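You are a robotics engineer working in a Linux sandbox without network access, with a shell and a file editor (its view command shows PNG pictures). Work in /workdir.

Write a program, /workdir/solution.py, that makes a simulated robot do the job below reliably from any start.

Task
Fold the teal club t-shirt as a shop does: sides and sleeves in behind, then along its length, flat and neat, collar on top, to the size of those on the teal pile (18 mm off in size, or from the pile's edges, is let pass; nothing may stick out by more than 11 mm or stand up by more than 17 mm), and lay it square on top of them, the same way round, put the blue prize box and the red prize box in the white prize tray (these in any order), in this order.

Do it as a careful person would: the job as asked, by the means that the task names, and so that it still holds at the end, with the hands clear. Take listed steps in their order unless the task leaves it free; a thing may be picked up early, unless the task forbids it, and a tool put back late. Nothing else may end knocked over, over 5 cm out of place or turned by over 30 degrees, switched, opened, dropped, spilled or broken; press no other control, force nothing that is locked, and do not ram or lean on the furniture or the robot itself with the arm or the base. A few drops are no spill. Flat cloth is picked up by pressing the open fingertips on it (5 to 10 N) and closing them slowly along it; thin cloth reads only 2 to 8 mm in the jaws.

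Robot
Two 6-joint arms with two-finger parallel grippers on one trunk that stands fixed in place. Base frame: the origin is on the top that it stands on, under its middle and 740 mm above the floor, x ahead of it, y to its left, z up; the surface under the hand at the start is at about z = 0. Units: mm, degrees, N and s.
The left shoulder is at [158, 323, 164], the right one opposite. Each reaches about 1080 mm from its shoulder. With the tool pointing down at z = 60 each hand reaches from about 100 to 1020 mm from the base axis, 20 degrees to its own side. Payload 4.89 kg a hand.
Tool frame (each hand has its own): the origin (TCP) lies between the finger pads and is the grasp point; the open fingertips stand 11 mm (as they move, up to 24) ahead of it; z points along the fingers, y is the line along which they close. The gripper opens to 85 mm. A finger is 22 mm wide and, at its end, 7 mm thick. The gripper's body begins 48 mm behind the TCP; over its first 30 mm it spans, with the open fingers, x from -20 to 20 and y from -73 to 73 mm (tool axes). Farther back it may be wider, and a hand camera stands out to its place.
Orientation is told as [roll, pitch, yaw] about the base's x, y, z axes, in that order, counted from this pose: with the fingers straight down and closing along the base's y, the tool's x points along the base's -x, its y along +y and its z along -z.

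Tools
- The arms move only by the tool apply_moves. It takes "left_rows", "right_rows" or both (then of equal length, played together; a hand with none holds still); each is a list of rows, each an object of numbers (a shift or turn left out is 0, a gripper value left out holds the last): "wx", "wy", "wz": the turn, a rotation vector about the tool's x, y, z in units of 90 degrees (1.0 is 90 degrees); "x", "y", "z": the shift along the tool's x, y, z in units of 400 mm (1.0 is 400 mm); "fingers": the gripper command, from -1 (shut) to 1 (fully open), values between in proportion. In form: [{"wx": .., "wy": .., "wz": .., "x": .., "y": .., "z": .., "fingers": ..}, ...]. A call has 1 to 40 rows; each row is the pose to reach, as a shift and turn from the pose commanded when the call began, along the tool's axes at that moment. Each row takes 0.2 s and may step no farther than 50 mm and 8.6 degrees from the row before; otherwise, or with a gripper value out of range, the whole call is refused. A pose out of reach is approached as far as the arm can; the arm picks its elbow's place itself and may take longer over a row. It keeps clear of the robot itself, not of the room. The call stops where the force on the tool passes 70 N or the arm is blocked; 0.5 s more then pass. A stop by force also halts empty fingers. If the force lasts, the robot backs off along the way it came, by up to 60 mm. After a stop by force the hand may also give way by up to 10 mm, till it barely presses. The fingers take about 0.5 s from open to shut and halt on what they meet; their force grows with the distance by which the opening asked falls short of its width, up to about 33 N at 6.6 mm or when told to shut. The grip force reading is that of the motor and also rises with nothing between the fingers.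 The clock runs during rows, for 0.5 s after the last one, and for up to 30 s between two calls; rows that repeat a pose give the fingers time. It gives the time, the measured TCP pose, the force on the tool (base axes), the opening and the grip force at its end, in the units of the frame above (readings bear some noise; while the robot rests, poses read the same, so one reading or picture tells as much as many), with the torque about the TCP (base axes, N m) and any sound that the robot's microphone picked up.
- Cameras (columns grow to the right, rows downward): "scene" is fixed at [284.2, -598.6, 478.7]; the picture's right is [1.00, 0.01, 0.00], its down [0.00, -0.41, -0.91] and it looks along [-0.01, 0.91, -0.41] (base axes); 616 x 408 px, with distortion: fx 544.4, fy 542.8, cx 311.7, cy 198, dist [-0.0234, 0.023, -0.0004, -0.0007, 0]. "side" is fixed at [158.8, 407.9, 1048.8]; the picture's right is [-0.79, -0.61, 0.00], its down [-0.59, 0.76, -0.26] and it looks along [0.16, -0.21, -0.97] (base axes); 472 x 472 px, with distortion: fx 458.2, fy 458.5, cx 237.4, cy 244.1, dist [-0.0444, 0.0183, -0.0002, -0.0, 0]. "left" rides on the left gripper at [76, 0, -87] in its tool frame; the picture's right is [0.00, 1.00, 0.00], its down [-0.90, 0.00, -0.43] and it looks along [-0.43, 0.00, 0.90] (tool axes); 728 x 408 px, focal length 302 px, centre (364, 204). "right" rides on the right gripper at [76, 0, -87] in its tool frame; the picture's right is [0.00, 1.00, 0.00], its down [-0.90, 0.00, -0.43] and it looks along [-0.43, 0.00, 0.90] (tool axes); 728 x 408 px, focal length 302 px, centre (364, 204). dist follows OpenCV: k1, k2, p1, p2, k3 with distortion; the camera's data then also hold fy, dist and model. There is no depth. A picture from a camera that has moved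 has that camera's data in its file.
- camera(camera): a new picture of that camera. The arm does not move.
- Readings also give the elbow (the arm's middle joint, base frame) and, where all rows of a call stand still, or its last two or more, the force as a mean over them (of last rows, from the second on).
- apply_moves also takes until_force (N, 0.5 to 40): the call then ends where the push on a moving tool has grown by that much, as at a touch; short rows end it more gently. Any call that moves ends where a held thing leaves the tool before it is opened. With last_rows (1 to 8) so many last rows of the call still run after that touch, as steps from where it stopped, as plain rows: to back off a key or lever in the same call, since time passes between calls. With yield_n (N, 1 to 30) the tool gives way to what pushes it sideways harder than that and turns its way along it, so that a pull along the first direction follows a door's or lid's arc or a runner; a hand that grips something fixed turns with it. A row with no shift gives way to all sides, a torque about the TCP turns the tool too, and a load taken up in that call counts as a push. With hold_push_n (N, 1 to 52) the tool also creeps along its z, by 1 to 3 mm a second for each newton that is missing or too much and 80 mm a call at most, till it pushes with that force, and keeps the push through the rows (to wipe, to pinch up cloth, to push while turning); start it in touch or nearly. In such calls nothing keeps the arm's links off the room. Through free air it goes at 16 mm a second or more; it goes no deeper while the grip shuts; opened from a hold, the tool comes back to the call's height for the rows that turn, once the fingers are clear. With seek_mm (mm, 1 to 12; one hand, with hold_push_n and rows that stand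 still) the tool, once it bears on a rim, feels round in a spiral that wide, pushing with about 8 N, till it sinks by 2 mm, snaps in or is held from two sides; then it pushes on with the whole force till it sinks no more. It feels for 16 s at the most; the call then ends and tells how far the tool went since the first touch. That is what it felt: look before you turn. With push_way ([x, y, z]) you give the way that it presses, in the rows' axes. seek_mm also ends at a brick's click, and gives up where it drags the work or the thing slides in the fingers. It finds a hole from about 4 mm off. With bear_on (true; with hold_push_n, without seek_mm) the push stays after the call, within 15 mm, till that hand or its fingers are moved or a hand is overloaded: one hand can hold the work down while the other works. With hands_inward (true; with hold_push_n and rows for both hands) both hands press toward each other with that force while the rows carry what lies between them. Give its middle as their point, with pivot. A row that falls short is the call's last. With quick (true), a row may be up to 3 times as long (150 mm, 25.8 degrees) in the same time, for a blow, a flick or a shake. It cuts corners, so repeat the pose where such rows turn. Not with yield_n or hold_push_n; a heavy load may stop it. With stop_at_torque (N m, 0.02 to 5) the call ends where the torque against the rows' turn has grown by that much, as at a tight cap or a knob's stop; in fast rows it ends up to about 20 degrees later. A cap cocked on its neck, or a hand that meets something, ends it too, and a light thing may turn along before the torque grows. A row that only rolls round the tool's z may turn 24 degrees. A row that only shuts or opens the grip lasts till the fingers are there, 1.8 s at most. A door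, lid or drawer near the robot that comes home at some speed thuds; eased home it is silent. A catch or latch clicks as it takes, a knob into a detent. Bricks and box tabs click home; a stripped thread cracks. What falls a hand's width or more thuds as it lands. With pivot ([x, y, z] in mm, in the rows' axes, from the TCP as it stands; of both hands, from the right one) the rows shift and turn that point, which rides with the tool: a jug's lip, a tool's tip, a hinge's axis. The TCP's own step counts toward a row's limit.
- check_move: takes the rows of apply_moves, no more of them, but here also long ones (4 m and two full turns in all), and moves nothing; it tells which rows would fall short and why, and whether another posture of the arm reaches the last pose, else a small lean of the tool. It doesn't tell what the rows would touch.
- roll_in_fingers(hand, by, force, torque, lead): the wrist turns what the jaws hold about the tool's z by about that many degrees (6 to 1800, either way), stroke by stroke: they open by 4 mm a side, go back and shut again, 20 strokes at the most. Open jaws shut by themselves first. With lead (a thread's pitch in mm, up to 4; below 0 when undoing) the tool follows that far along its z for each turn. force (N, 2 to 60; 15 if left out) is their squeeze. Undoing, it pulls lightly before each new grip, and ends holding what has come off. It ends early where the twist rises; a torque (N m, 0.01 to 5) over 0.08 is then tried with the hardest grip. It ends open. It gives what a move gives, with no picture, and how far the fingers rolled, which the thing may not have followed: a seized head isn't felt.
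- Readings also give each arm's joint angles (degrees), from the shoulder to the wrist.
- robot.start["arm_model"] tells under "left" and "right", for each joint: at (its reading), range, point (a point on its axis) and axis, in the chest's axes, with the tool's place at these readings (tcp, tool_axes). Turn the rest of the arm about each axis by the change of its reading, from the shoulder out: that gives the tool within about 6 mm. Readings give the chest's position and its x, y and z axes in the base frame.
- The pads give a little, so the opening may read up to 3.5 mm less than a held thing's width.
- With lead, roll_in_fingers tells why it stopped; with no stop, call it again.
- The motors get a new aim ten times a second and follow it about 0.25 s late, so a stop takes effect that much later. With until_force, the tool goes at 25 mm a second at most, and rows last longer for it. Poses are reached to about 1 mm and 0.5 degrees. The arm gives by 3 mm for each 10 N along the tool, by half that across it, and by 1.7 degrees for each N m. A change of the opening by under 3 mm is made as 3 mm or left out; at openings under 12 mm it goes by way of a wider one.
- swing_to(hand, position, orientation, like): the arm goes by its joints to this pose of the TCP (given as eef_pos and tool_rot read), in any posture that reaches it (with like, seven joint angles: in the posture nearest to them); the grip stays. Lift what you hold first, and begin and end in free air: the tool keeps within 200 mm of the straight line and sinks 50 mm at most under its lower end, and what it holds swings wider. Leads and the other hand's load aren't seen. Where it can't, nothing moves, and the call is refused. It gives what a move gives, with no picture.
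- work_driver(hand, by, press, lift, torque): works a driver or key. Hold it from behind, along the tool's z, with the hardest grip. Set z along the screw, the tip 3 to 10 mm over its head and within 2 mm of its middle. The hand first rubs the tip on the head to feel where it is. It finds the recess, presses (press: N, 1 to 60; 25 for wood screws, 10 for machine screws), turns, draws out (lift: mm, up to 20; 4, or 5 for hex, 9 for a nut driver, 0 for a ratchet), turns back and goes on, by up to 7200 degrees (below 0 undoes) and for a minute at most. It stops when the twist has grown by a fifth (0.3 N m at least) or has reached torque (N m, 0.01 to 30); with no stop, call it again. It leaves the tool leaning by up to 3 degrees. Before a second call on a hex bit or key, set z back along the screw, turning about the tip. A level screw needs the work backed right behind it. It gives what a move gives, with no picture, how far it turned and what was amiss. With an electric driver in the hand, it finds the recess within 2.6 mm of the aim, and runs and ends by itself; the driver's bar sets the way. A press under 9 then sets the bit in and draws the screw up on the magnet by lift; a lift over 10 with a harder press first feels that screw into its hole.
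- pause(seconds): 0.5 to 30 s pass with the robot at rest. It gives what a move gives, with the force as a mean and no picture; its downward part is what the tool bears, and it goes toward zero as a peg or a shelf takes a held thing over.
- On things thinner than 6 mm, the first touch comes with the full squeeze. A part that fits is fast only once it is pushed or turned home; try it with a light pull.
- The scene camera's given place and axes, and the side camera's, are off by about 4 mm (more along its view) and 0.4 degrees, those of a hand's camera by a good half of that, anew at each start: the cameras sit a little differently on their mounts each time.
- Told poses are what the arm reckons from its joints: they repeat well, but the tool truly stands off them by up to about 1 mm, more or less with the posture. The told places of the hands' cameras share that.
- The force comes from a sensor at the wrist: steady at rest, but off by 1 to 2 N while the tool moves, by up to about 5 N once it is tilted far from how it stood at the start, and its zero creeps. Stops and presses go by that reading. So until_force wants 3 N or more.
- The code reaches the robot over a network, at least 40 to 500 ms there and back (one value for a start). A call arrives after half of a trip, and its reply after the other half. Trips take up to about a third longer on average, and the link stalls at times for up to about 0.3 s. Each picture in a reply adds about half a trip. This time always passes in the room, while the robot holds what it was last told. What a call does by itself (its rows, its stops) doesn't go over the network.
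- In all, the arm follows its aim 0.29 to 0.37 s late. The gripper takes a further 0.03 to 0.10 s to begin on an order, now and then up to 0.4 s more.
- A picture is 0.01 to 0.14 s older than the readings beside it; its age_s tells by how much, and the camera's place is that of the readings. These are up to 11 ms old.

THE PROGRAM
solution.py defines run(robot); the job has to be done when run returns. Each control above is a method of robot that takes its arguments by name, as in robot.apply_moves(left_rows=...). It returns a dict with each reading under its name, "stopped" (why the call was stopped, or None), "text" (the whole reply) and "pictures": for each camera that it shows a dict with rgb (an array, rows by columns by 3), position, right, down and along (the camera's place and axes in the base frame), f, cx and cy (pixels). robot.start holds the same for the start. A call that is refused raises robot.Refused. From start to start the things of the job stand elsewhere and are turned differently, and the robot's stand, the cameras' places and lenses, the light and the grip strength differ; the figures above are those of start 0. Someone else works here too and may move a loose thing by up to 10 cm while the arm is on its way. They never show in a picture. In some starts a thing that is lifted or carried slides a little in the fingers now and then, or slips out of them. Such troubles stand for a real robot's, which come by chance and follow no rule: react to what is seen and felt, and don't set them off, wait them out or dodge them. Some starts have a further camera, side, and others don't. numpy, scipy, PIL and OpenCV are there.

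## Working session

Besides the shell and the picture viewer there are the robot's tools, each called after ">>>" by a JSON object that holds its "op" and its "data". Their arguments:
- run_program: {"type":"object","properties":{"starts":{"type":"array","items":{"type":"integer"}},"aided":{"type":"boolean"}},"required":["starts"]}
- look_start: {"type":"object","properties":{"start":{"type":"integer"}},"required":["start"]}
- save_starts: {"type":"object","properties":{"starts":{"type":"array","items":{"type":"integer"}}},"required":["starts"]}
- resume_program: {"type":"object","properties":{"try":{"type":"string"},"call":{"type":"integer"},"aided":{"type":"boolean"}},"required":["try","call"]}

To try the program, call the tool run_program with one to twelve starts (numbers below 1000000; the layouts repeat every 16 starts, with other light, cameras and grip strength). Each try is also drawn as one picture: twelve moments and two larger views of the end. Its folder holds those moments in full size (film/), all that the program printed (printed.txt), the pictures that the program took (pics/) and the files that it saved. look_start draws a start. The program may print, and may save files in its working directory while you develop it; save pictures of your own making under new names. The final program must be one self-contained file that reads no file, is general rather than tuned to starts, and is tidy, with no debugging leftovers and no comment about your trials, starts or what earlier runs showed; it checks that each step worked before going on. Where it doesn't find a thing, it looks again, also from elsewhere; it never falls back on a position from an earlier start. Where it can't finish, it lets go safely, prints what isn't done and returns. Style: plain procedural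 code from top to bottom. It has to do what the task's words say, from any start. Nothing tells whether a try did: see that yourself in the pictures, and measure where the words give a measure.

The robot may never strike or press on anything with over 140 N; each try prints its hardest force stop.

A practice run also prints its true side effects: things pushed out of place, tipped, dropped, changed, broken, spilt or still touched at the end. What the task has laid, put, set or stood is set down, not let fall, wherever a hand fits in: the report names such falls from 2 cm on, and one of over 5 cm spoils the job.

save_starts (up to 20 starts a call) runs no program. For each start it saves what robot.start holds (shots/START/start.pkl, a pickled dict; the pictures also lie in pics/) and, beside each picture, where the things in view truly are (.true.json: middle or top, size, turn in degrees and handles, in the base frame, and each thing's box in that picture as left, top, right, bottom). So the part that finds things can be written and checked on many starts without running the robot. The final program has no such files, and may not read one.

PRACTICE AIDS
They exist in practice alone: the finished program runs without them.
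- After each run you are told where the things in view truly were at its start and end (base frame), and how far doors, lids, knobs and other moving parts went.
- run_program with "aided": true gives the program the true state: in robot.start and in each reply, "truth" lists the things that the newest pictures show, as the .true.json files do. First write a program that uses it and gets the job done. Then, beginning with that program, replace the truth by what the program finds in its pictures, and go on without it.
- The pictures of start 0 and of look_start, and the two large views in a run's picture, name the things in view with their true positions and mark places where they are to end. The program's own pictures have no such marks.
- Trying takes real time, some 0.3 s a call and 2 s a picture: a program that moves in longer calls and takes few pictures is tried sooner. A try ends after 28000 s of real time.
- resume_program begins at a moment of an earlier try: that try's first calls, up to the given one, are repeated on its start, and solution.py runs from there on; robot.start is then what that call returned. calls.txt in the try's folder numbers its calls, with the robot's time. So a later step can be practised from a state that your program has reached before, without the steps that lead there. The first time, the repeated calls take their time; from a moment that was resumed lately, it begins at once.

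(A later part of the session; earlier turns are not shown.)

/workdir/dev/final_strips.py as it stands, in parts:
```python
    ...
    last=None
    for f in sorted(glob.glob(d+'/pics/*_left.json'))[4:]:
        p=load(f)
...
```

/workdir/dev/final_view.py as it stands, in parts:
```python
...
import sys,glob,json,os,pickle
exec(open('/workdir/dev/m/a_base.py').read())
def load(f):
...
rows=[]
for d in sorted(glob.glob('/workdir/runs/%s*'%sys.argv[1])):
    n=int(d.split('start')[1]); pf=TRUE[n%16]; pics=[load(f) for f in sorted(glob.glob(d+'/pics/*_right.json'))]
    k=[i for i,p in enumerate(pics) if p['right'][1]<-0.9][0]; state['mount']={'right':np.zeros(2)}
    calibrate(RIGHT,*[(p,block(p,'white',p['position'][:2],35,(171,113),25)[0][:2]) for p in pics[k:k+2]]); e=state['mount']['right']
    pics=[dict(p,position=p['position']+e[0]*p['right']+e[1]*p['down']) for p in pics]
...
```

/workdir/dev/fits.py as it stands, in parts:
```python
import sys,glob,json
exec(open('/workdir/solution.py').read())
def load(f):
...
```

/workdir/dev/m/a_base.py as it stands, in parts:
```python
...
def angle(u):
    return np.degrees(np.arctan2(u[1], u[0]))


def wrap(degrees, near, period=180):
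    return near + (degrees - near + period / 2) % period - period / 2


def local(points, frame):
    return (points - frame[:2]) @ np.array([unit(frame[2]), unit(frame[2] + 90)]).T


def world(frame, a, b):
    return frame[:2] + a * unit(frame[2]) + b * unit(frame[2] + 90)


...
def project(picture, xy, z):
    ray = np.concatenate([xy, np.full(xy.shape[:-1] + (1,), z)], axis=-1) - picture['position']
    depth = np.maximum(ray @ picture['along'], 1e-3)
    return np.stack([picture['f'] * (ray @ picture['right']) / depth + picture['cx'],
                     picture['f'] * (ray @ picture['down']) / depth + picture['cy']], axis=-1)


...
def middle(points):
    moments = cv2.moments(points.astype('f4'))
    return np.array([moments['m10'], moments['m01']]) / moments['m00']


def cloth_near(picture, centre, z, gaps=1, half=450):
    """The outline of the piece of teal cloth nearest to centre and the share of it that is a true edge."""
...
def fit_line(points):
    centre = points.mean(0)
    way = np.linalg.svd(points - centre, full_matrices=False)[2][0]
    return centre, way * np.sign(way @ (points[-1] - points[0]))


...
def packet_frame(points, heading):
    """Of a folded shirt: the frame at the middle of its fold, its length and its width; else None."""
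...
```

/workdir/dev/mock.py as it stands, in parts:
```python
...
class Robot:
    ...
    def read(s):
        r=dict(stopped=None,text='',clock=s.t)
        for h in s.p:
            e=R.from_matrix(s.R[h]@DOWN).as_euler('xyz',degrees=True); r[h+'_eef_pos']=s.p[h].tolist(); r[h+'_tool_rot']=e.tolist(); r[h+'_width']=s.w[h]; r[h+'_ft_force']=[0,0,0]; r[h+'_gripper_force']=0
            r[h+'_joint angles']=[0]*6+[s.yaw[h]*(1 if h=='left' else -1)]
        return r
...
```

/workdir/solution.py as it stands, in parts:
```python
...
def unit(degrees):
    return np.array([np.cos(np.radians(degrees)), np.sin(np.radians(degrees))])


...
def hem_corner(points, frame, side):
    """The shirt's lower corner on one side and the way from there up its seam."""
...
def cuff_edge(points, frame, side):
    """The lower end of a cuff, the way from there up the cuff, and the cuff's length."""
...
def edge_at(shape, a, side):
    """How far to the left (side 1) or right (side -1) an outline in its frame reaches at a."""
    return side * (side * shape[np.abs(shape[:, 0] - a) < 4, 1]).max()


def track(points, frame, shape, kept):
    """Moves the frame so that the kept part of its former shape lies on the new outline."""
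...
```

```bash
cd /workdir; sed -i "s/    n=int(d.split('start')\[1\]); pf=TRUE/    if len(glob.glob(d+'\/pics\/*_right.json'))<6: continue\n    n=int(d.split('start')[1]); pf=TRUE/" dev/final_view.py; python3 dev/final_view.py 040; sed -n 100,131p runs/040_start250/calls.txt
```

```text
248 8 pile a -119..120 b 106/-106 | 95/-106 103/-109 110/-111 115/-112 116/-111 115/-108 | a -124..123 b 116/-112 looks 3 Done.
249 9 pile a -119..122 b 106/-108 | 103/-96 105/-100 108/-102 108/-106 109/-107 109/-106 | a -117..130 b 109/-107 looks 2 Done.
250 10 pile a -119..121 b 106/-108 | 95/-105 96/-107 99/-107 102/-113 102/-116 101/-116 | a -129..130 b 102/-116 looks 2 Stopped: a move ended early: stopped in row 2 (right hand): the held thing left the tool; the commanded pose is now the measured one
Not done: lay it square on the pile; put the boxes in the tray
251 11 pile a -119..118 b 106/-107 | 95/-107 105/-111 110/-115 114/-117 120/-116 118/-112 | a -127..123 b 120/-117 looks 3 Done.
252 12 pile a -120..122 b 106/-109 | 95/-108 96/-109 99/-111 103/-112 102/-111 99/-110 | a -129..122 b 103/-112 looks 3 Done.
253 13 pile a -121..122 b 109/-108 | 105/-104 107/-104 109/-106 112/-107 112/-106 112/-104 | a -123..129 b 112/-107 looks 3 Done.
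254 14 pile a -119..119 b 106/-107 | 105/-100 105/-98 105/-98 104/-99 104/-97 103/-96 | a -138..126 b 106/-100 looks 2 Not done: lay it square on the pile
259 3 pile a -118..119 b 104/-106 | 96/-109 100/-110 105/-109 112/-108 112/-109 111/-108 | a -126..125 b 112/-110 looks 3 Done.
260 4 pile a -119..121 b 107/-108 | 105/-108 107/-111 110/-114 112/-115 112/-115 112/-113 | a -127..129 b 112/-115 looks 2 Done.
263 7 pile a -121..122 b 106/-106 | 108/-96 105/-100 104/-103 103/-104 102/-103 101/-101 | a -128..122 b 108/-104 looks 2 Done.
266 10 pile a -118..122 b 106/-108 | 91/-112 94/-112 96/-109 97/-109 98/-109 98/-108 | a -131..128 b 98/-112 looks 2 Done.
100 254.0 s camera
101 254.6 s check_move
102 258.5 s apply_moves
103 260.9 s apply_moves
104 263.0 s apply_moves
105 264.6 s apply_moves
106 268.4 s apply_moves
107 268.8 s camera
108 269.4 s check_move
109 273.3 s apply_moves
110 275.6 s apply_moves
111 277.7 s apply_moves
112 279.1 s apply_moves
113 279.5 s check_move
114 281.6 s apply_moves
115 284.1 s apply_moves
116 285.6 s apply_moves
117 286.0 s check_move
118 286.5 s check_move
119 290.1 s apply_moves
120 292.6 s apply_moves
121 294.1 s apply_moves
122 294.4 s check_move
123 298.3 s apply_moves
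124 300.9 s apply_moves
125 302.4 s apply_moves
126 302.8 s check_move
127 305.3 s apply_moves
128 308.5 s apply_moves
129 309.9 s apply_moves
130 311.2 s apply_moves
131 312.8 s apply_moves
```

View /workdir/v/t.png

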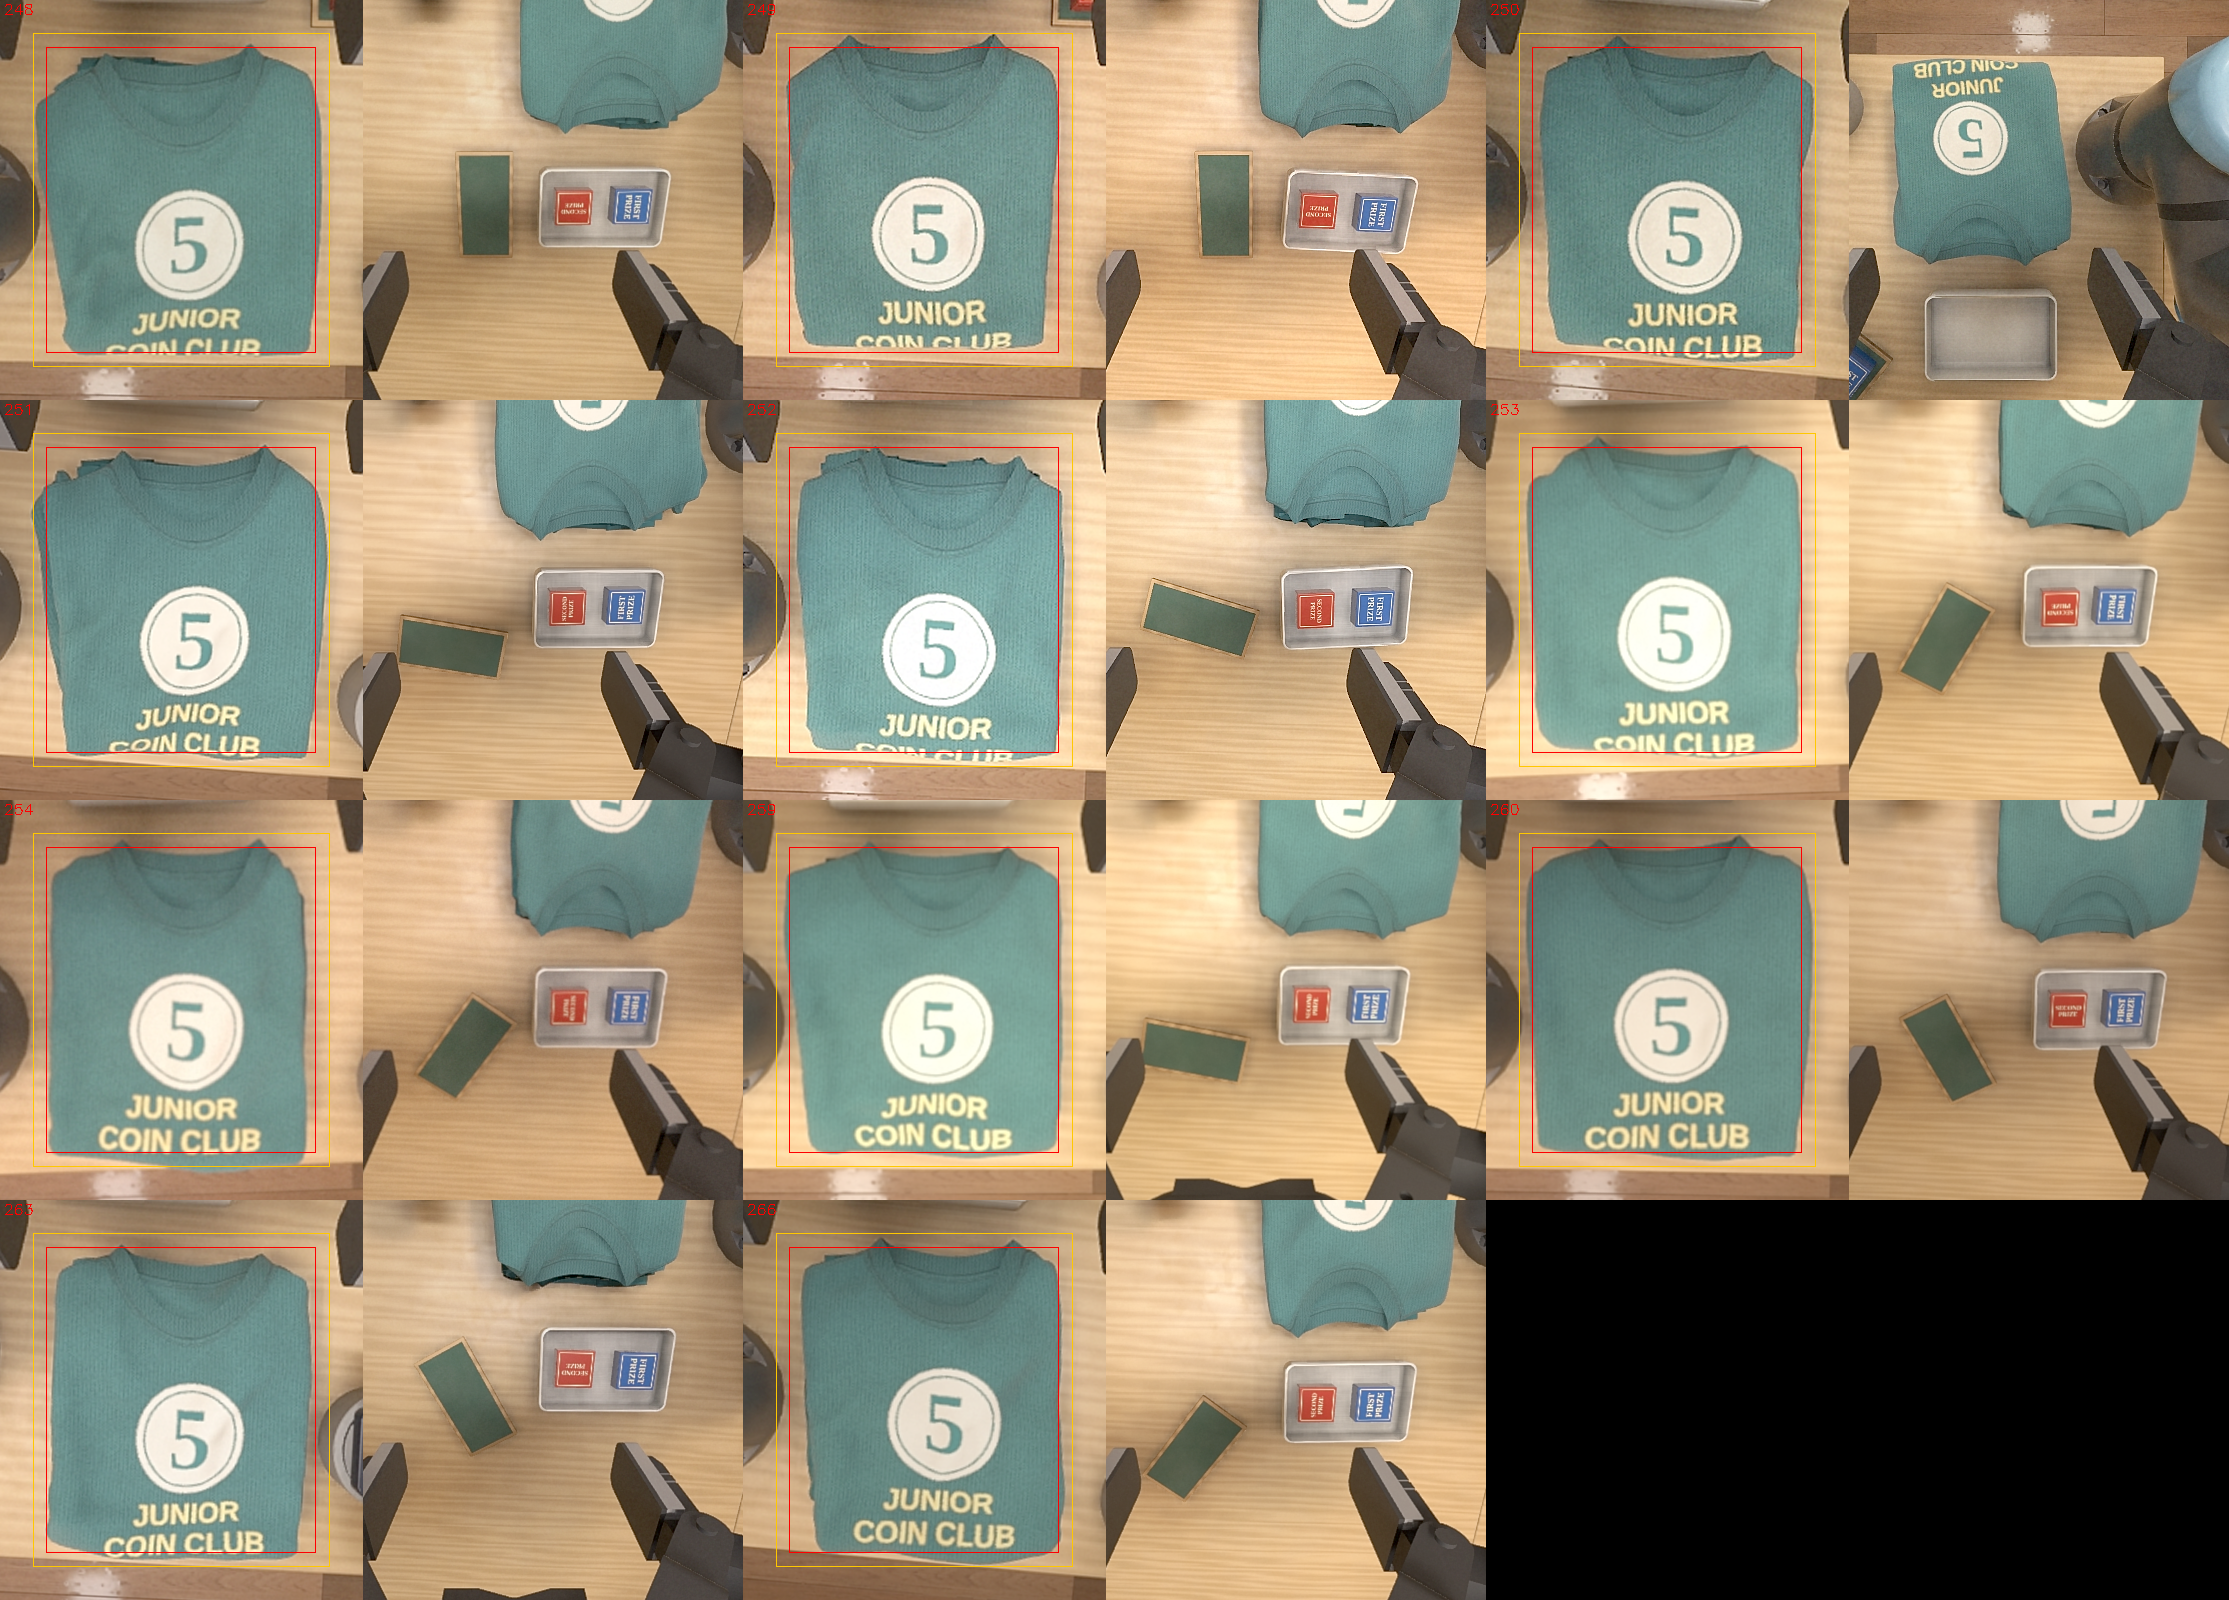

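```bash
cd /workdir; cat > dev/sizes.py <<'EOF'
#!/usr/bin/env python3
# sizes.py RUN... : widths of the strip and size of the packet, from the left camera's pictures
import sys,glob,json,os
exec(open('/workdir/dev/m/a_base.py').read())
def load(f):
    p={k:np.array(v) if isinstance(v,list) else v for k,v in json.load(open(f)).items()}; p['rgb']=cv2.imread(f[:-5]+'.png')[:,:,::-1].copy(); return p
def one(d):
    fs=sorted(glob.glob(d+'/pics/*_left.json'))[4:]
    if len(fs)<5: return d[-12:],None
    strip=None; packs=[]
    for f in fs:
        p=load(f)
        if p['position'][2]<450: continue
        pts,_=cloth_near(p,np.array([450.,640]) if not packs else np.array([520.,405]),3 if not packs else 10,1 if not packs else 15)
        if pts is None: continue
        if np.ptp(pts[:,0])>400 and not packs: strip=(p,pts)
        else:
            pts,_=cloth_near(p,middle(pts),10,15)
            packs.append((p,pts))
    p,pts=strip; c=middle(pts); w=fit_line(pts)[1]; fr=np.r_[c,wrap(angle(w),0)]
    a,b=local(pts,fr).T; a0=np.percentile(a,3)
    s='%s strip L %.0f w '%(d[-12:],a.max()-a0)+' '.join('%.0f'%np.ptp(b[abs(a-a0-x)<8]) for x in (20,100,180,260,320,380,410))
    ims=[]
    def rect(p,fr,a1,a2):
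        A,B=np.meshgrid(np.arange(a2,a1,-1.0),np.arange(135,-135,-1.0),indexing='ij')
        g=cv2.remap(cv2.cvtColor(p['rgb'],cv2.COLOR_RGB2GRAY),project(p,world(fr,A[...,None],B[...,None]),8).astype('f4'),None,cv2.INTER_CUBIC).astype('f4')
        m=np.median(g[60:200,80:190]); return cv2.cvtColor(np.clip((g/m-0.55)*330,0,255).astype('u1'),cv2.COLOR_GRAY2BGR)
    ims.append(rect(p,fr,-250,260))
    for i,(p,pts) in enumerate(packs):
        r=packet_frame(pts,fr[2] if i==0 else 123)
        if r:
            a,b=local(pts,r[0]).T
            s+=' | L %.0f w %.0f max %.0f'%(r[1],r[2],np.ptp(b))
            if i in (0,len(packs)-1): ims.append(rect(p,r[0],-15,275))
    im=np.vstack(ims); im=np.vstack([im,np.zeros((1090-len(im),270,3),'u1')]); cv2.putText(im,d[-3:],(3,16),0,0.6,(0,0,255),2)
    return s,im
from multiprocessing import Pool
out=[]
for s,im in Pool(4).imap(one,sorted(d for r in sys.argv[1:] for d in glob.glob('/workdir/runs/%s*'%r))):
    print(s,flush=True)
    if im is not None: out.append(im)
out=out[-12:]; out+=[0*out[0]]*(-len(out)%6)
cv2.imwrite('/workdir/v/t.png',np.vstack([np.hstack(out[i:i+6]) for i in range(0,len(out),6)]))
EOF
python3 dev/sizes.py 039 040; python3 dev/final_view.py 039; python3 dev/sizes.py 040 >/dev/null
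```

```text
039_start233 strip L 485 w 183 191 192 197 196 193 189 | L 208 w 196 max 201 | L 222 w 199 max 238 | L 224 w 195 max 206
039_start237 strip L 485 w 188 199 201 201 201 205 203 | L 228 w 201 max 211 | L 251 w 221 max 263 | L 239 w 202 max 212
039_start238 strip L 483 w 185 193 203 206 202 201 202 | L 220 w 199 max 206 | L 245 w 212 max 261 | L 235 w 197 max 206
039_start239 strip L 485 w 189 197 201 205 204 207 207 | L 235 w 200 max 206 | L 260 w 223 max 271 | L 244 w 202 max 210
039_start240 strip L 482 w 184 194 198 201 196 199 203 | L 226 w 199 max 208 | L 253 w 216 max 264 | L 238 w 196 max 204
039_start241 strip L 481 w 181 187 196 202 205 203 203 | L 231 w 202 max 205 | L 255 w 221 max 271 | L 242 w 203 max 207
039_start242 strip L 488 w 177 188 194 198 194 203 207 | L 234 w 201 max 211 | L 251 w 228 max 274 | L 246 w 200 max 209
039_start243 strip L 486 w 193 205 209 210 206 207 206 | L 221 w 205 max 215 | L 247 w 212 max 255 | L 229 w 208 max 214
039_start244 strip L 480 w 181 191 197 201 200 205 201 | L 226 w 199 max 203 | L 248 w 216 max 262 | L 238 w 198 max 205
039_start245 strip L 491 w 192 197 200 203 199 201 199 | L 242 w 197 max 203 | L 273 w 211 max 271 | L 247 w 197 max 203
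039_start246 strip L 481 w 168 179 189 197 200 204 207 | L 211 w 202 max 213 | L 221 w 201 max 224 | L 227 w 202 max 212 | L 225 w 202 max 214
039_start247 strip L 485 w 185 192 198 201 200 203 206 | L 228 w 202 max 209 | L 249 w 219 max 260 | L 237 w 199 max 206
040_start248 strip L 483 w 196 201 206 205 202 211 214 | L 213 w 207 max 217 | L 242 w 207 max 240 | L 220 w 207 max 213
040_start249 strip L 487 w 187 195 199 200 195 193 199 | L 218 w 198 max 207 | L 229 w 210 max 246 | L 230 w 200 max 208
040_start250 strip L 487 w 184 191 199 200 195 191 197 | L 222 w 195 max 205 | L 239 w 214 max 255 | L 235 w 193 max 204
040_start251 strip L 481 w 186 196 195 198 204 213 217 | L 219 w 207 max 218 | L 250 w 213 max 248 | L 227 w 206 max 216
040_start252 strip L 481 w 188 195 200 204 205 207 209 | L 215 w 204 max 208 | L 239 w 205 max 240 | L 223 w 202 max 210
040_start253 strip L 485 w 186 198 201 206 203 203 206 | L 220 w 203 max 209 | L 242 w 213 max 247 | L 231 w 203 max 210
040_start254 strip L 486 w 187 197 203 206 206 205 203 | L 234 w 200 max 205 | L 265 w 222 max 281 | L 242 w 200 max 206
040_start255
040_start259 strip L 487 w 185 195 203 207 207 210 212 | L 227 w 208 max 216 | L 256 w 219 max 256 | L 237 w 207 max 214
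040_start260 strip L 486 w 187 195 203 202 206 210 210 | L 233 w 207 max 214 | L 259 w 224 max 265 | L 241 w 206 max 212
040_start263 strip L 488 w 189 195 200 201 202 202 197 | L 228 w 198 max 202 | L 251 w 214 max 263 | L 236 w 198 max 206
040_start266 strip L 484 w 185 194 195 195 196 204 206 | L 236 w 199 max 210 | L 268 w 216 max 276 | L 242 w 199 max 208
233 9 pile a -118..119 b 105/-106 | 105/-98 103/-100 102/-104 103/-108 103/-108 99/-109 | a -120..128 b 105/-109 looks 2 Done.
237 13 pile a -119..121 b 108/-107 | 103/-104 102/-103 106/-103 108/-102 109/-98 108/-97 | a -127..126 b 109/-104 looks 2 Done.
238 14 pile a -119..119 b 104/-108 | 100/-101 105/-103 108/-108 109/-113 109/-114 108/-112 | a -124..129 b 109/-114 looks 2 Done.
239 15 pile a -119..121 b 108/-107 | 105/-105 103/-106 104/-106 110/-106 110/-106 109/-106 | a -133..132 b 110/-106 looks 2 Done.
240 0 pile a -120..122 b 105/-109 | 99/-102 97/-105 97/-108 99/-107 99/-106 99/-105 | a -134..127 b 99/-108 looks 2 Done.
241 1 pile a -119..118 b 104/-106 | 104/-102 104/-107 103/-109 102/-111 102/-113 98/-114 | a -125..124 b 104/-114 looks 3 Done.
242 2 pile a -119..120 b 106/-106 | 97/-100 98/-103 100/-104 98/-109 98/-112 98/-111 | a -132..125 b 100/-112 looks 2 Done.
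243 3 pile a -118..122 b 106/-108 | 98/-107 98/-109 103/-113 104/-115 105/-115 105/-114 | a -129..130 b 105/-115 looks 3 Done.
244 4 pile a -120..120 b 106/-108 | 98/-108 100/-108 100/-109 102/-109 101/-109 100/-106 | a -130..124 b 102/-109 looks 2 Done.
245 5 pile a -119..119 b 104/-108 | 100/-107 100/-108 102/-107 104/-106 105/-106 105/-100 | a -131..130 b 105/-108 looks 2 Done.
246 6 pile a -119..119 b 104/-106 | 102/-97 102/-96 106/-101 108/-106 108/-107 108/-105 | a -127..116 b 108/-107 looks 3 Done.
247 7 pile a -122..124 b 106/-109 | 106/-107 106/-111 105/-112 110/-113 110/-111 108/-109 | a -124..132 b 110/-113 looks 2 Done.
```

View /workdir/v/t.png

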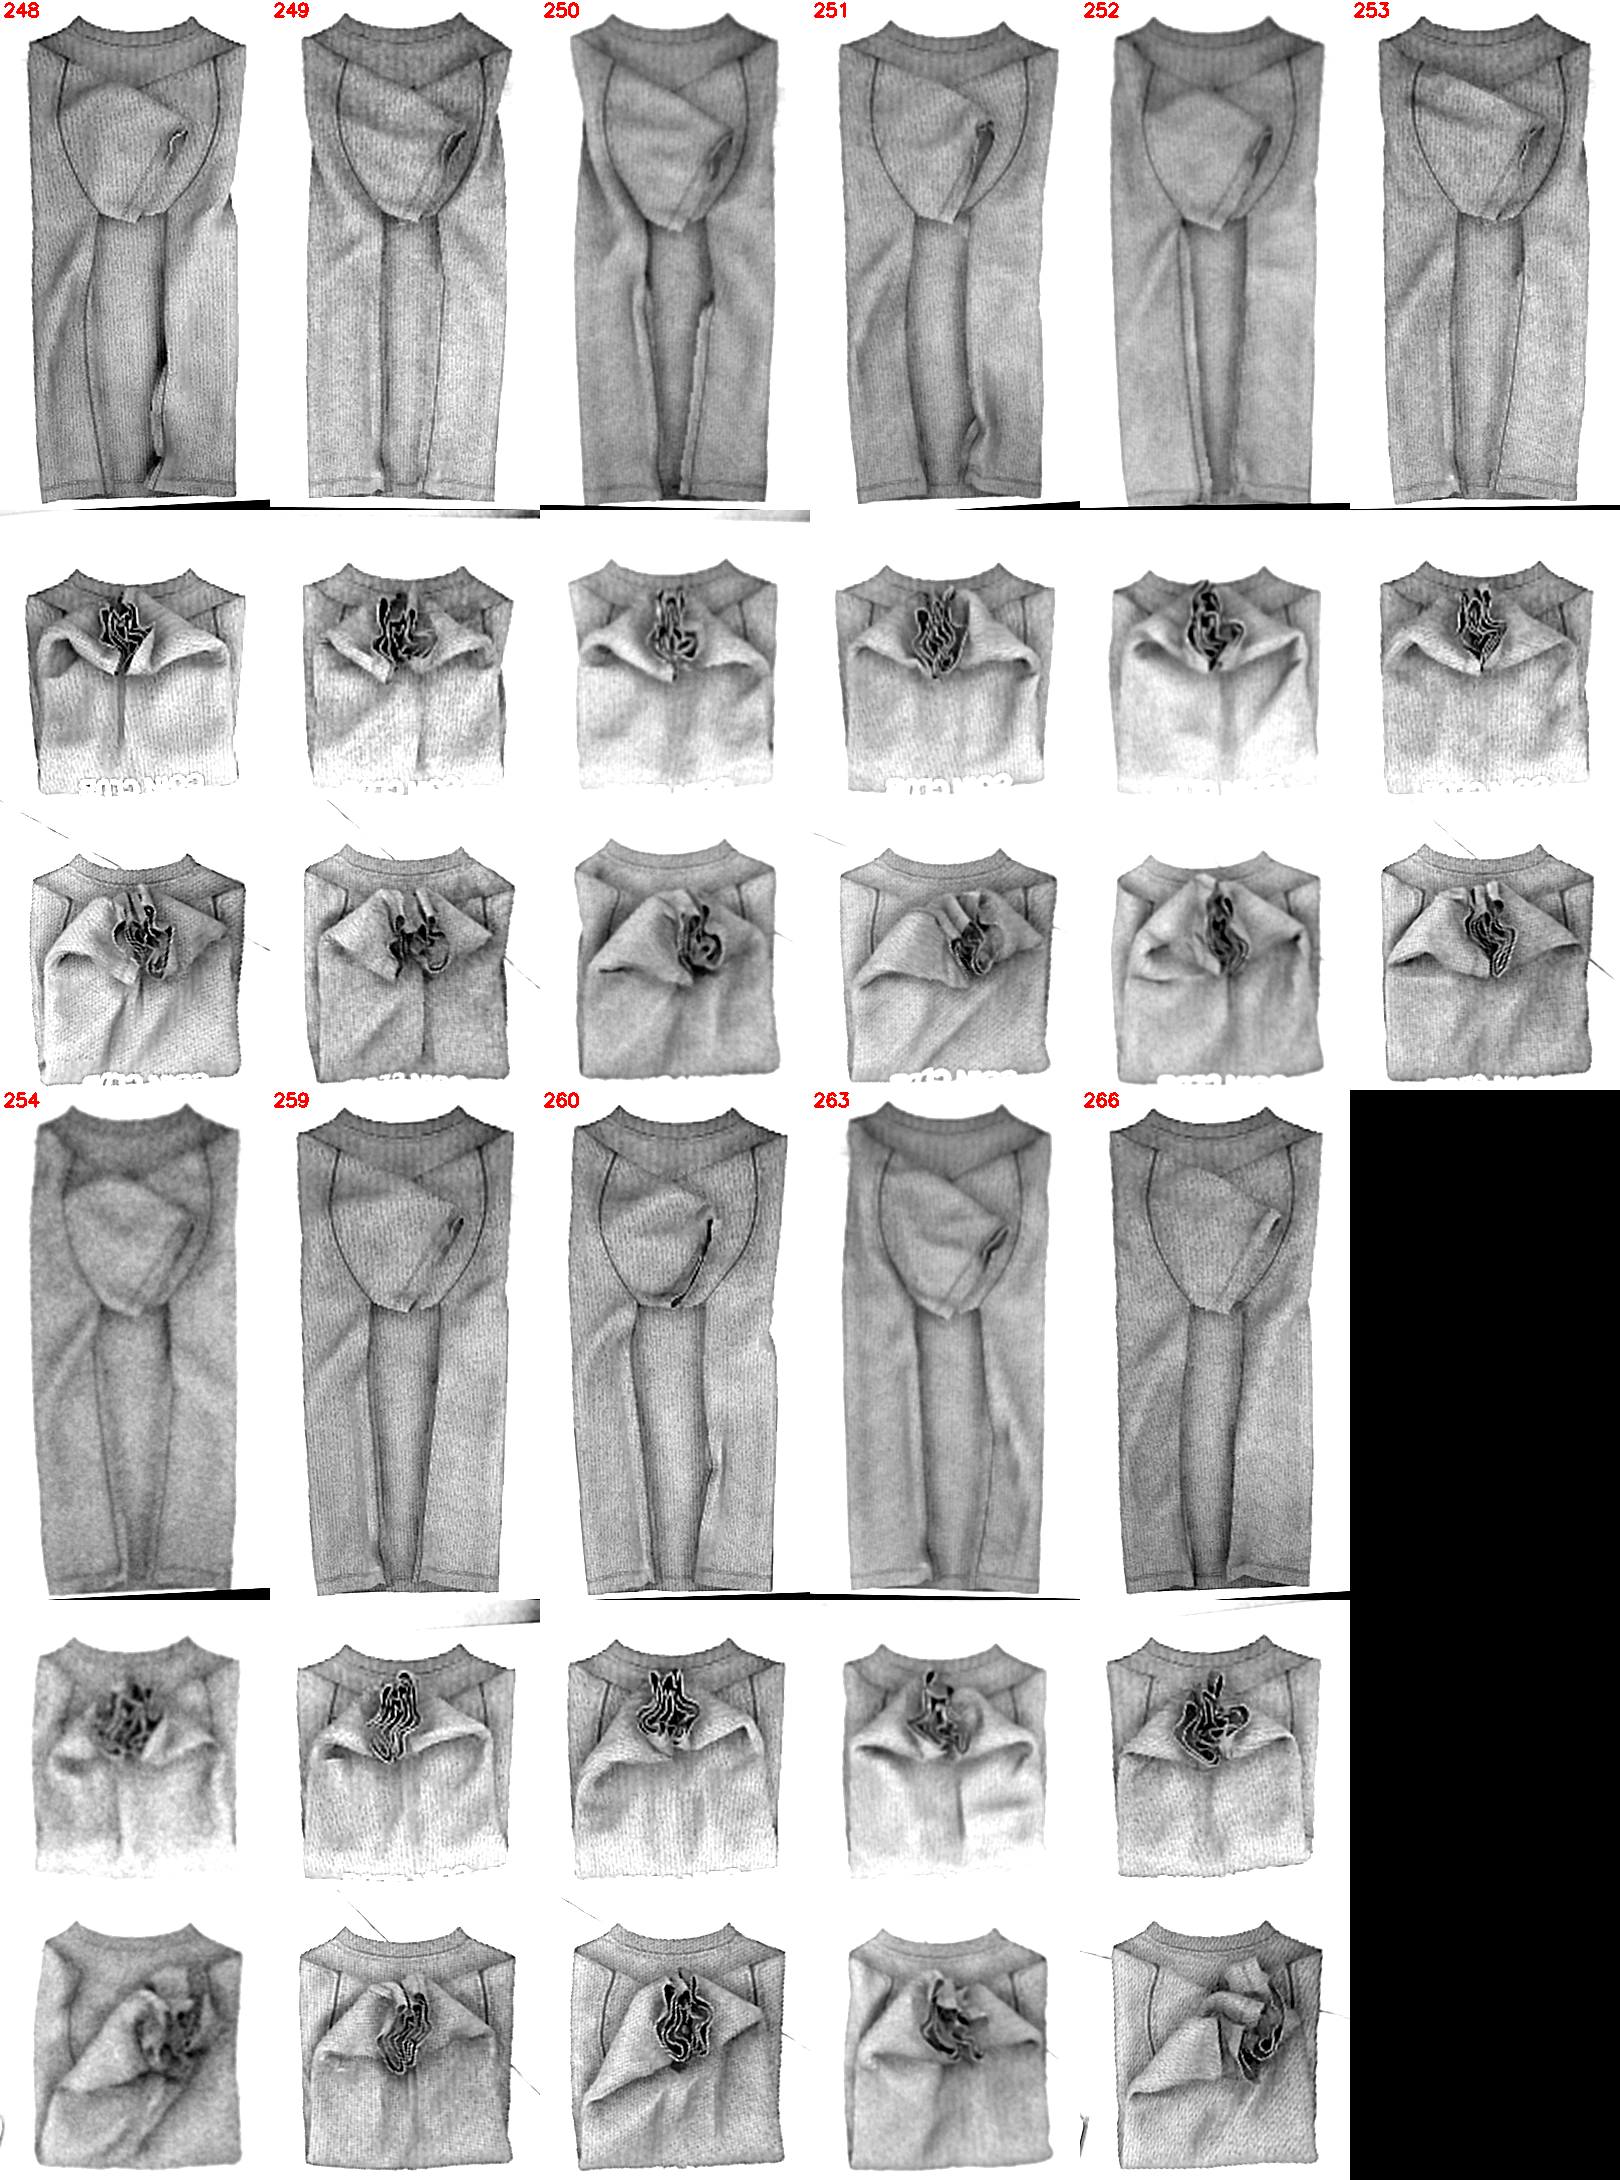

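```bash
cd /workdir; cat > dev/chest.py <<'EOF'
#!/usr/bin/env python3
# chest.py RUN... : edges of the strip in the shirt's frame after each look
import sys,glob,json,os
exec(open('/workdir/solution.py').read())
def load(f):
    p={k:np.array(v) if isinstance(v,list) else v for k,v in json.load(open(f)).items()}; p['rgb']=cv2.imread(f[:-5]+'.png')[:,:,::-1].copy(); return p
def one(d):
    fs=sorted(glob.glob(d+'/pics/*_left.json'))
    ps=[load(f) for f in fs]; ps=[p for p in ps if p['position'][2]>450 and p['right'][1]>0.9]
    if len(ps)<8: return d[-12:],None
    c=np.array([450.,640]); pts,_=cloth_near(ps[3],c,3); c=middle(pts)
    frame=np.r_[c-(250,0),0]
    for _ in range(2):
        hem=(hem_corner(pts,frame,1)[0]+hem_corner(pts,frame,-1)[0])/2; cuffs=(cuff_edge(pts,frame,1)[0]+cuff_edge(pts,frame,-1)[0])/2; frame=np.r_[hem,angle(cuffs-hem)]
    f0=frame.copy(); first=None; last=None; n=0
    for p in ps[4:]:
        new,_=cloth_near(p,c,3)
        if new is None: continue
        sh=local(pts,frame)
        if np.ptp(new[:,0])<400:
            frame=track(new,frame,sh,sh[:,0]>300); s=local(new,frame); r=packet_frame(cloth_near(p,middle(new),10,15)[0],frame[2]); half=(frame-last[1])[:2]@unit(frame[2]),s[:,0].max(),r[1] if r else 0; break
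        side=-1 if first is None else 1
        frame=track(new,frame,sh,side*sh[:,1]<55); pts=new; s=local(pts,frame); n+=1
        if first is None and s[:,1].min()>-150: first=s
        last=(s,frame.copy())
    s=last[0]; A=(300,340,380,420)
    out=[edge_at(first,a,-1) for a in A]+[edge_at(s,a,-1) for a in A]+[edge_at(s,a,1) for a in A]+[np.percentile(s[:,0],4),*half,f0[0],f0[1],f0[2],n]
    return d[-12:],out
from multiprocessing import Pool
R={}
for s,o in Pool(4).imap(one,sorted(d for r in sys.argv[1:] for d in glob.glob('/workdir/runs/%s*'%r))):
    if o: R[s]=o; print(s,'first %4.0f %4.0f %4.0f %4.0f | right %4.0f %4.0f %4.0f %4.0f | left %4.0f %4.0f %4.0f %4.0f | hem %3.0f moved %3.0f top %3.0f L %3.0f | at %3.0f %3.0f %3.0f looks %d'%tuple(o),flush=True)
import pickle; pickle.dump(R,open('/tmp/chest.pkl','wb'))
X=np.array(list(R.values())); np.set_printoptions(precision=1,suppress=True,linewidth=200); print(X.mean(0)); print(X.std(0))
EOF
python3 dev/chest.py 038 039 040; diff dev/solution_039.py solution.py
```

```text
038_start223 first  -99  -98 -103 -107 | right -100 -100 -103 -106 | left  105  104  101   96 | hem   1 moved  16 top 488 L 238 | at 194 624  -0 looks 4
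038_start224 first -101 -100 -104 -106 | right -102 -100 -104 -105 | left  104  103  101  103 | hem   0 moved   6 top 485 L 207 | at 190 622   0 looks 4
038_start226 first -100  -98 -102 -106 | right -100 -101 -103 -105 | left  106  105  106  105 | hem   1 moved  24 top 488 L 232 | at 212 642   0 looks 4
038_start227 first -100 -101 -101 -102 | right -101 -101 -101 -102 | left  104  103  103  105 | hem   0 moved   8 top 486 L 220 | at 220 649  -1 looks 4
038_start228 first -102 -102 -101 -105 | right -102 -101 -102 -105 | left  103  102  102   99 | hem   2 moved   3 top 489 L 214 | at 190 638   0 looks 4
038_start229 first  -96 -102 -107 -112 | right  -98 -102 -106 -108 | left  102  100   97   98 | hem   0 moved   6 top 482 L 232 | at 156 659  -3 looks 5
038_start230 first  -95  -93  -98 -100 | right  -96  -94  -97  -99 | left  108  106  105  109 | hem   0 moved  10 top 483 L 228 | at 204 650   1 looks 4
038_start231 first -100 -101 -101 -104 | right -101 -101 -101 -103 | left  102  102  101   94 | hem  -0 moved   6 top 482 L 211 | at 145 664  -2 looks 4
038_start232 first -101 -101 -103 -106 | right -102 -101 -103 -105 | left  101  101  100   95 | hem   2 moved  14 top 482 L 220 | at 182 648  -1 looks 5
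038_start234 first  -99 -100 -103 -106 | right  -99 -101 -103 -106 | left  100   99   95   93 | hem  -0 moved  14 top 481 L 229 | at 204 655  -1 looks 4
038_start235 first  -91  -93  -98 -100 | right  -95  -95  -98  -97 | left  106  106  108  110 | hem   0 moved  10 top 478 L 217 | at 192 666  -2 looks 5
038_start236 first -102 -101 -101 -106 | right -103 -102 -102 -104 | left   95   91   98  101 | hem   1 moved   6 top 485 L 242 | at 168 667  -0 looks 5
039_start233 first -101 -104 -107 -107 | right -103 -105 -106 -106 | left   92   89   86   82 | hem  -1 moved   4 top 483 L 208 | at 190 625  -0 looks 4
039_start237 first  -95  -98 -100 -101 | right  -97  -98 -100 -100 | left  103  103  105  107 | hem   1 moved   4 top 484 L 228 | at 193 624  -0 looks 6
039_start238 first -105 -104 -104 -107 | right -105 -105 -104 -106 | left   97   97   97   97 | hem   1 moved  12 top 483 L 220 | at 165 654  -2 looks 4
039_start239 first -101  -99 -103 -107 | right -101 -100 -103 -105 | left  103  104  104   99 | hem  -0 moved  13 top 485 L 235 | at 195 626  -0 looks 4
039_start240 first  -98  -98 -103 -106 | right -100 -101 -102 -104 | left   99   98   97   99 | hem   1 moved  22 top 483 L 226 | at 192 625   0 looks 6
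039_start241 first -101 -105 -106 -107 | right -103 -105 -105 -106 | left  100  100   97   98 | hem  -2 moved  13 top 479 L 231 | at 176 641  -1 looks 5
039_start242 first  -99  -98 -102 -106 | right -102 -102 -103 -105 | left   94   91   99  104 | hem   2 moved  23 top 489 L 234 | at 210 635  -0 looks 5
039_start243 first -100  -94 -102 -106 | right -100  -97 -102 -105 | left  107  106  105   99 | hem   1 moved  13 top 485 L 221 | at 224 648  -0 looks 4
039_start244 first  -97  -95  -98  -97 | right  -98  -97  -97  -94 | left  103  104  108  106 | hem   2 moved   9 top 483 L 226 | at 196 635   0 looks 4
039_start245 first -102 -104 -108 -109 | right -103 -105 -108 -109 | left   98   96   93   87 | hem  -2 moved  22 top 484 L 242 | at 157 662  -3 looks 5
039_start246 first  -92  -94  -96 -100 | right  -95  -96  -96  -98 | left  104  103  108  109 | hem   1 moved   4 top 481 L 211 | at 201 653   1 looks 7
039_start247 first -101 -100 -102 -106 | right -103 -101 -103 -104 | left   97   97   99  103 | hem   0 moved  13 top 484 L 228 | at 144 663  -1 looks 6
040_start248 first  -88  -96 -102 -109 | right  -90  -97 -103 -107 | left  108  108  108  108 | hem   0 moved   1 top 484 L 213 | at 184 642  -2 looks 4
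040_start249 first -102 -100  -94 -100 | right -103 -100  -95  -98 | left   94   92   98  102 | hem   0 moved   8 top 487 L 218 | at 195 624  -0 looks 5
040_start250 first -104 -102 -102 -105 | right -105 -103 -102 -104 | left   92   90   87   94 | hem   3 moved  10 top 491 L 221 | at 197 657  -1 looks 4
040_start251 first  -90  -98 -106 -114 | right  -93  -99 -104 -109 | left  107  108  109  109 | hem  -1 moved  12 top 479 L 219 | at 194 665  -2 looks 4
040_start252 first -100 -100 -105 -109 | right -101 -103 -105 -108 | left  104  103  102   98 | hem   4 moved  -0 top 485 L 215 | at 170 669  -0 looks 4
040_start253 first -102 -100 -100 -104 | right -103 -101 -100 -103 | left  101  101  101  104 | hem   0 moved   1 top 485 L 220 | at 192 621  -0 looks 5
040_start254 first -102 -101 -102 -105 | right -102 -102 -104 -106 | left  103  102  101   96 | hem   1 moved  28 top 485 L 234 | at 167 660  -2 looks 4
040_start259 first  -97  -99 -105 -109 | right  -98 -102 -104 -106 | left  106  105  105  107 | hem   1 moved  15 top 487 L 227 | at 218 646  -1 looks 4
040_start260 first  -92  -98 -104 -110 | right  -95 -100 -103 -106 | left  109  110  106  106 | hem  -0 moved  11 top 485 L 233 | at 190 636   0 looks 4
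040_start263 first -103 -104 -105 -104 | right -104 -105 -105 -103 | left   98   98   96   94 | hem   1 moved  10 top 488 L 228 | at 143 664  -2 looks 7
040_start266 first  -89  -97 -103 -108 | right  -94  -98 -103 -105 | left  100  101  101  101 | hem   1 moved  23 top 483 L 236 | at 204 662  -1 looks 6
[ -98.5  -99.4 -102.3 -105.5  -99.9 -100.6 -102.3 -104.1  101.6  100.8  100.8  100.5    0.6   11.3  484.4  224.7  187.2  646.4   -0.7    4.7]
[ 4.3  3.   3.   3.4  3.6  2.8  2.9  3.4  4.5  5.2  5.4  6.4  1.2  7.1  2.9  9.3 20.9 15.4  1.   0.9]
384a385
> FIRST_LOOK = np.array([400.0, 640.0])     # the search for the shirt begins over the table to the left
416c417
<     state['shirt'] = np.array([400.0, 640.0])
---
>     state['shirt'] = FIRST_LOOK
852c853
<     except (RuntimeError, ValueError, TypeError, robot.Refused) as trouble:
---
>     except (RuntimeError, ArithmeticError, IndexError, TypeError, ValueError, robot.Refused) as trouble:
```

```bash
cd /workdir; python3 - <<'EOF'
import pickle,numpy as np
R=pickle.load(open('/tmp/chest.pkl','rb')); X=np.array(list(R.values())); N=[int(k[-3:]) for k in R]
first=X[:,0:4]; right=X[:,4:8]; left=X[:,8:12]
f2=101+np.clip(first[:,1]+101,-10,10)
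lm=left.max(1); rm=right.min(1); W=lm-rm
print('W',W.mean(),W.std(),'left-f2',(lm-f2).mean(),(lm-f2).std(), np.polyfit(f2,lm,1))
for name,e in (('340',first[:,1]),('min',first.min(1)),('420',first[:,3]),('mean 340,420',first[:,[1,3]].mean(1))):
    n=-e*-1+0; n=n-n.mean()+f2.mean(); W2=W+(n-f2); print(name,'mean edge %.1f'%e.mean(),'sd %.2f max %.0f min %.0f'%(W2.std(),W2.max(),W2.min()))
F={233:214,237:213,238:223,239:216,240:207,241:218,242:212,243:220,244:211,245:213,246:215,247:223,248:228,249:216,250:218,251:237,252:215,253:219,254:206,259:222,260:227,263:212,266:210}
i=[N.index(k) for k in F]; y=np.array(list(F.values())); print('final',y.mean(),y.std(),np.polyfit(W[i],y,1),np.corrcoef(W[i],y)[0,1])
for j,nm in enumerate('f300 f340 f380 f420 r300 r340 r380 r420 l300 l340 l380 l420 hem moved top L'.split()): print(nm,'%.2f'%np.corrcoef(X[i,j],y)[0,1],end='; ')
print()
for name,e in (('min',first.min(1)),('420',first[:,3])):
    n=e-e.mean()+f2.mean(); y2=y+(n-f2)[i]; print(name,y2.std(),y2.min(),y2.max())
EOF
```

```text
W 207.75210336724513 4.15644278987341 left-f2 0.7393996063123442 2.650052461017334 [  1.15922743 -15.60049349]
340 mean edge -99.4 sd 4.16 max 218 min 198
min mean edge -105.6 sd 2.53 max 212 min 201
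420 mean edge -105.5 sd 2.60 max 211 min 201
mean 340,420 mean edge -102.5 sd 2.93 max 214 min 200
final 217.17391304347825 7.038108527481832 [ 0.86625023 37.26800117] 0.6008047855106546
f300 0.35; f340 0.12; f380 -0.16; f420 -0.55; r300 0.35; r340 0.17; r380 -0.09; r420 -0.36; l300 0.43; l340 0.43; l380 0.36; l420 0.40; hem -0.24; moved -0.36; top -0.24; L -0.31; 
min 5.788919591953447 205.3134291729054 228.04255743516643
420 5.832982649318028 205.194811641367 227.92393990362805
```

```bash
cd /workdir; grep -l "Stopped" runs/0[23]*/printed.txt | while read f; do echo "$f: $(grep -h Stopped $f | cut -c1-170)"; done; ls runs | sed 's/_start.*//' | sort | uniq -c | tail -14; grep -h "left the tool" runs/0[23]*/printed.txt | cut -c1-200 | sort | uniq -c | sort -rn | head -20
```

```text
runs/033_start182/printed.txt: Stopped: a move ended early: stopped in row 5 (left hand): the held thing left the tool; the commanded pose is now the measured one
      1 027
      1 028
      1 029
      1 030
      1 031
     12 032
     12 033
     12 034
     12 035
     12 036
     12 037
     12 038
     12 039
     12 040
      1 Stopped: a move ended early: stopped in row 5 (left hand): the held thing left the tool; the commanded pose is now the measured one
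```

```bash
cd /workdir; cut -c1-220 runs/033_start182/printed.txt | tail -30; tail -5 runs/033_start182/calls.txt
```

```text
Stopped: a move ended early: stopped in row 5 (left hand): the held thing left the tool; the commanded pose is now the measured one
Not done: fold the shirt; lay it square on the pile; put the boxes in the tray
55 138.7 s apply_moves
56 146.8 s apply_moves
57 148.6 s apply_moves
58 150.9 s apply_moves
59 152.3 s apply_moves
```

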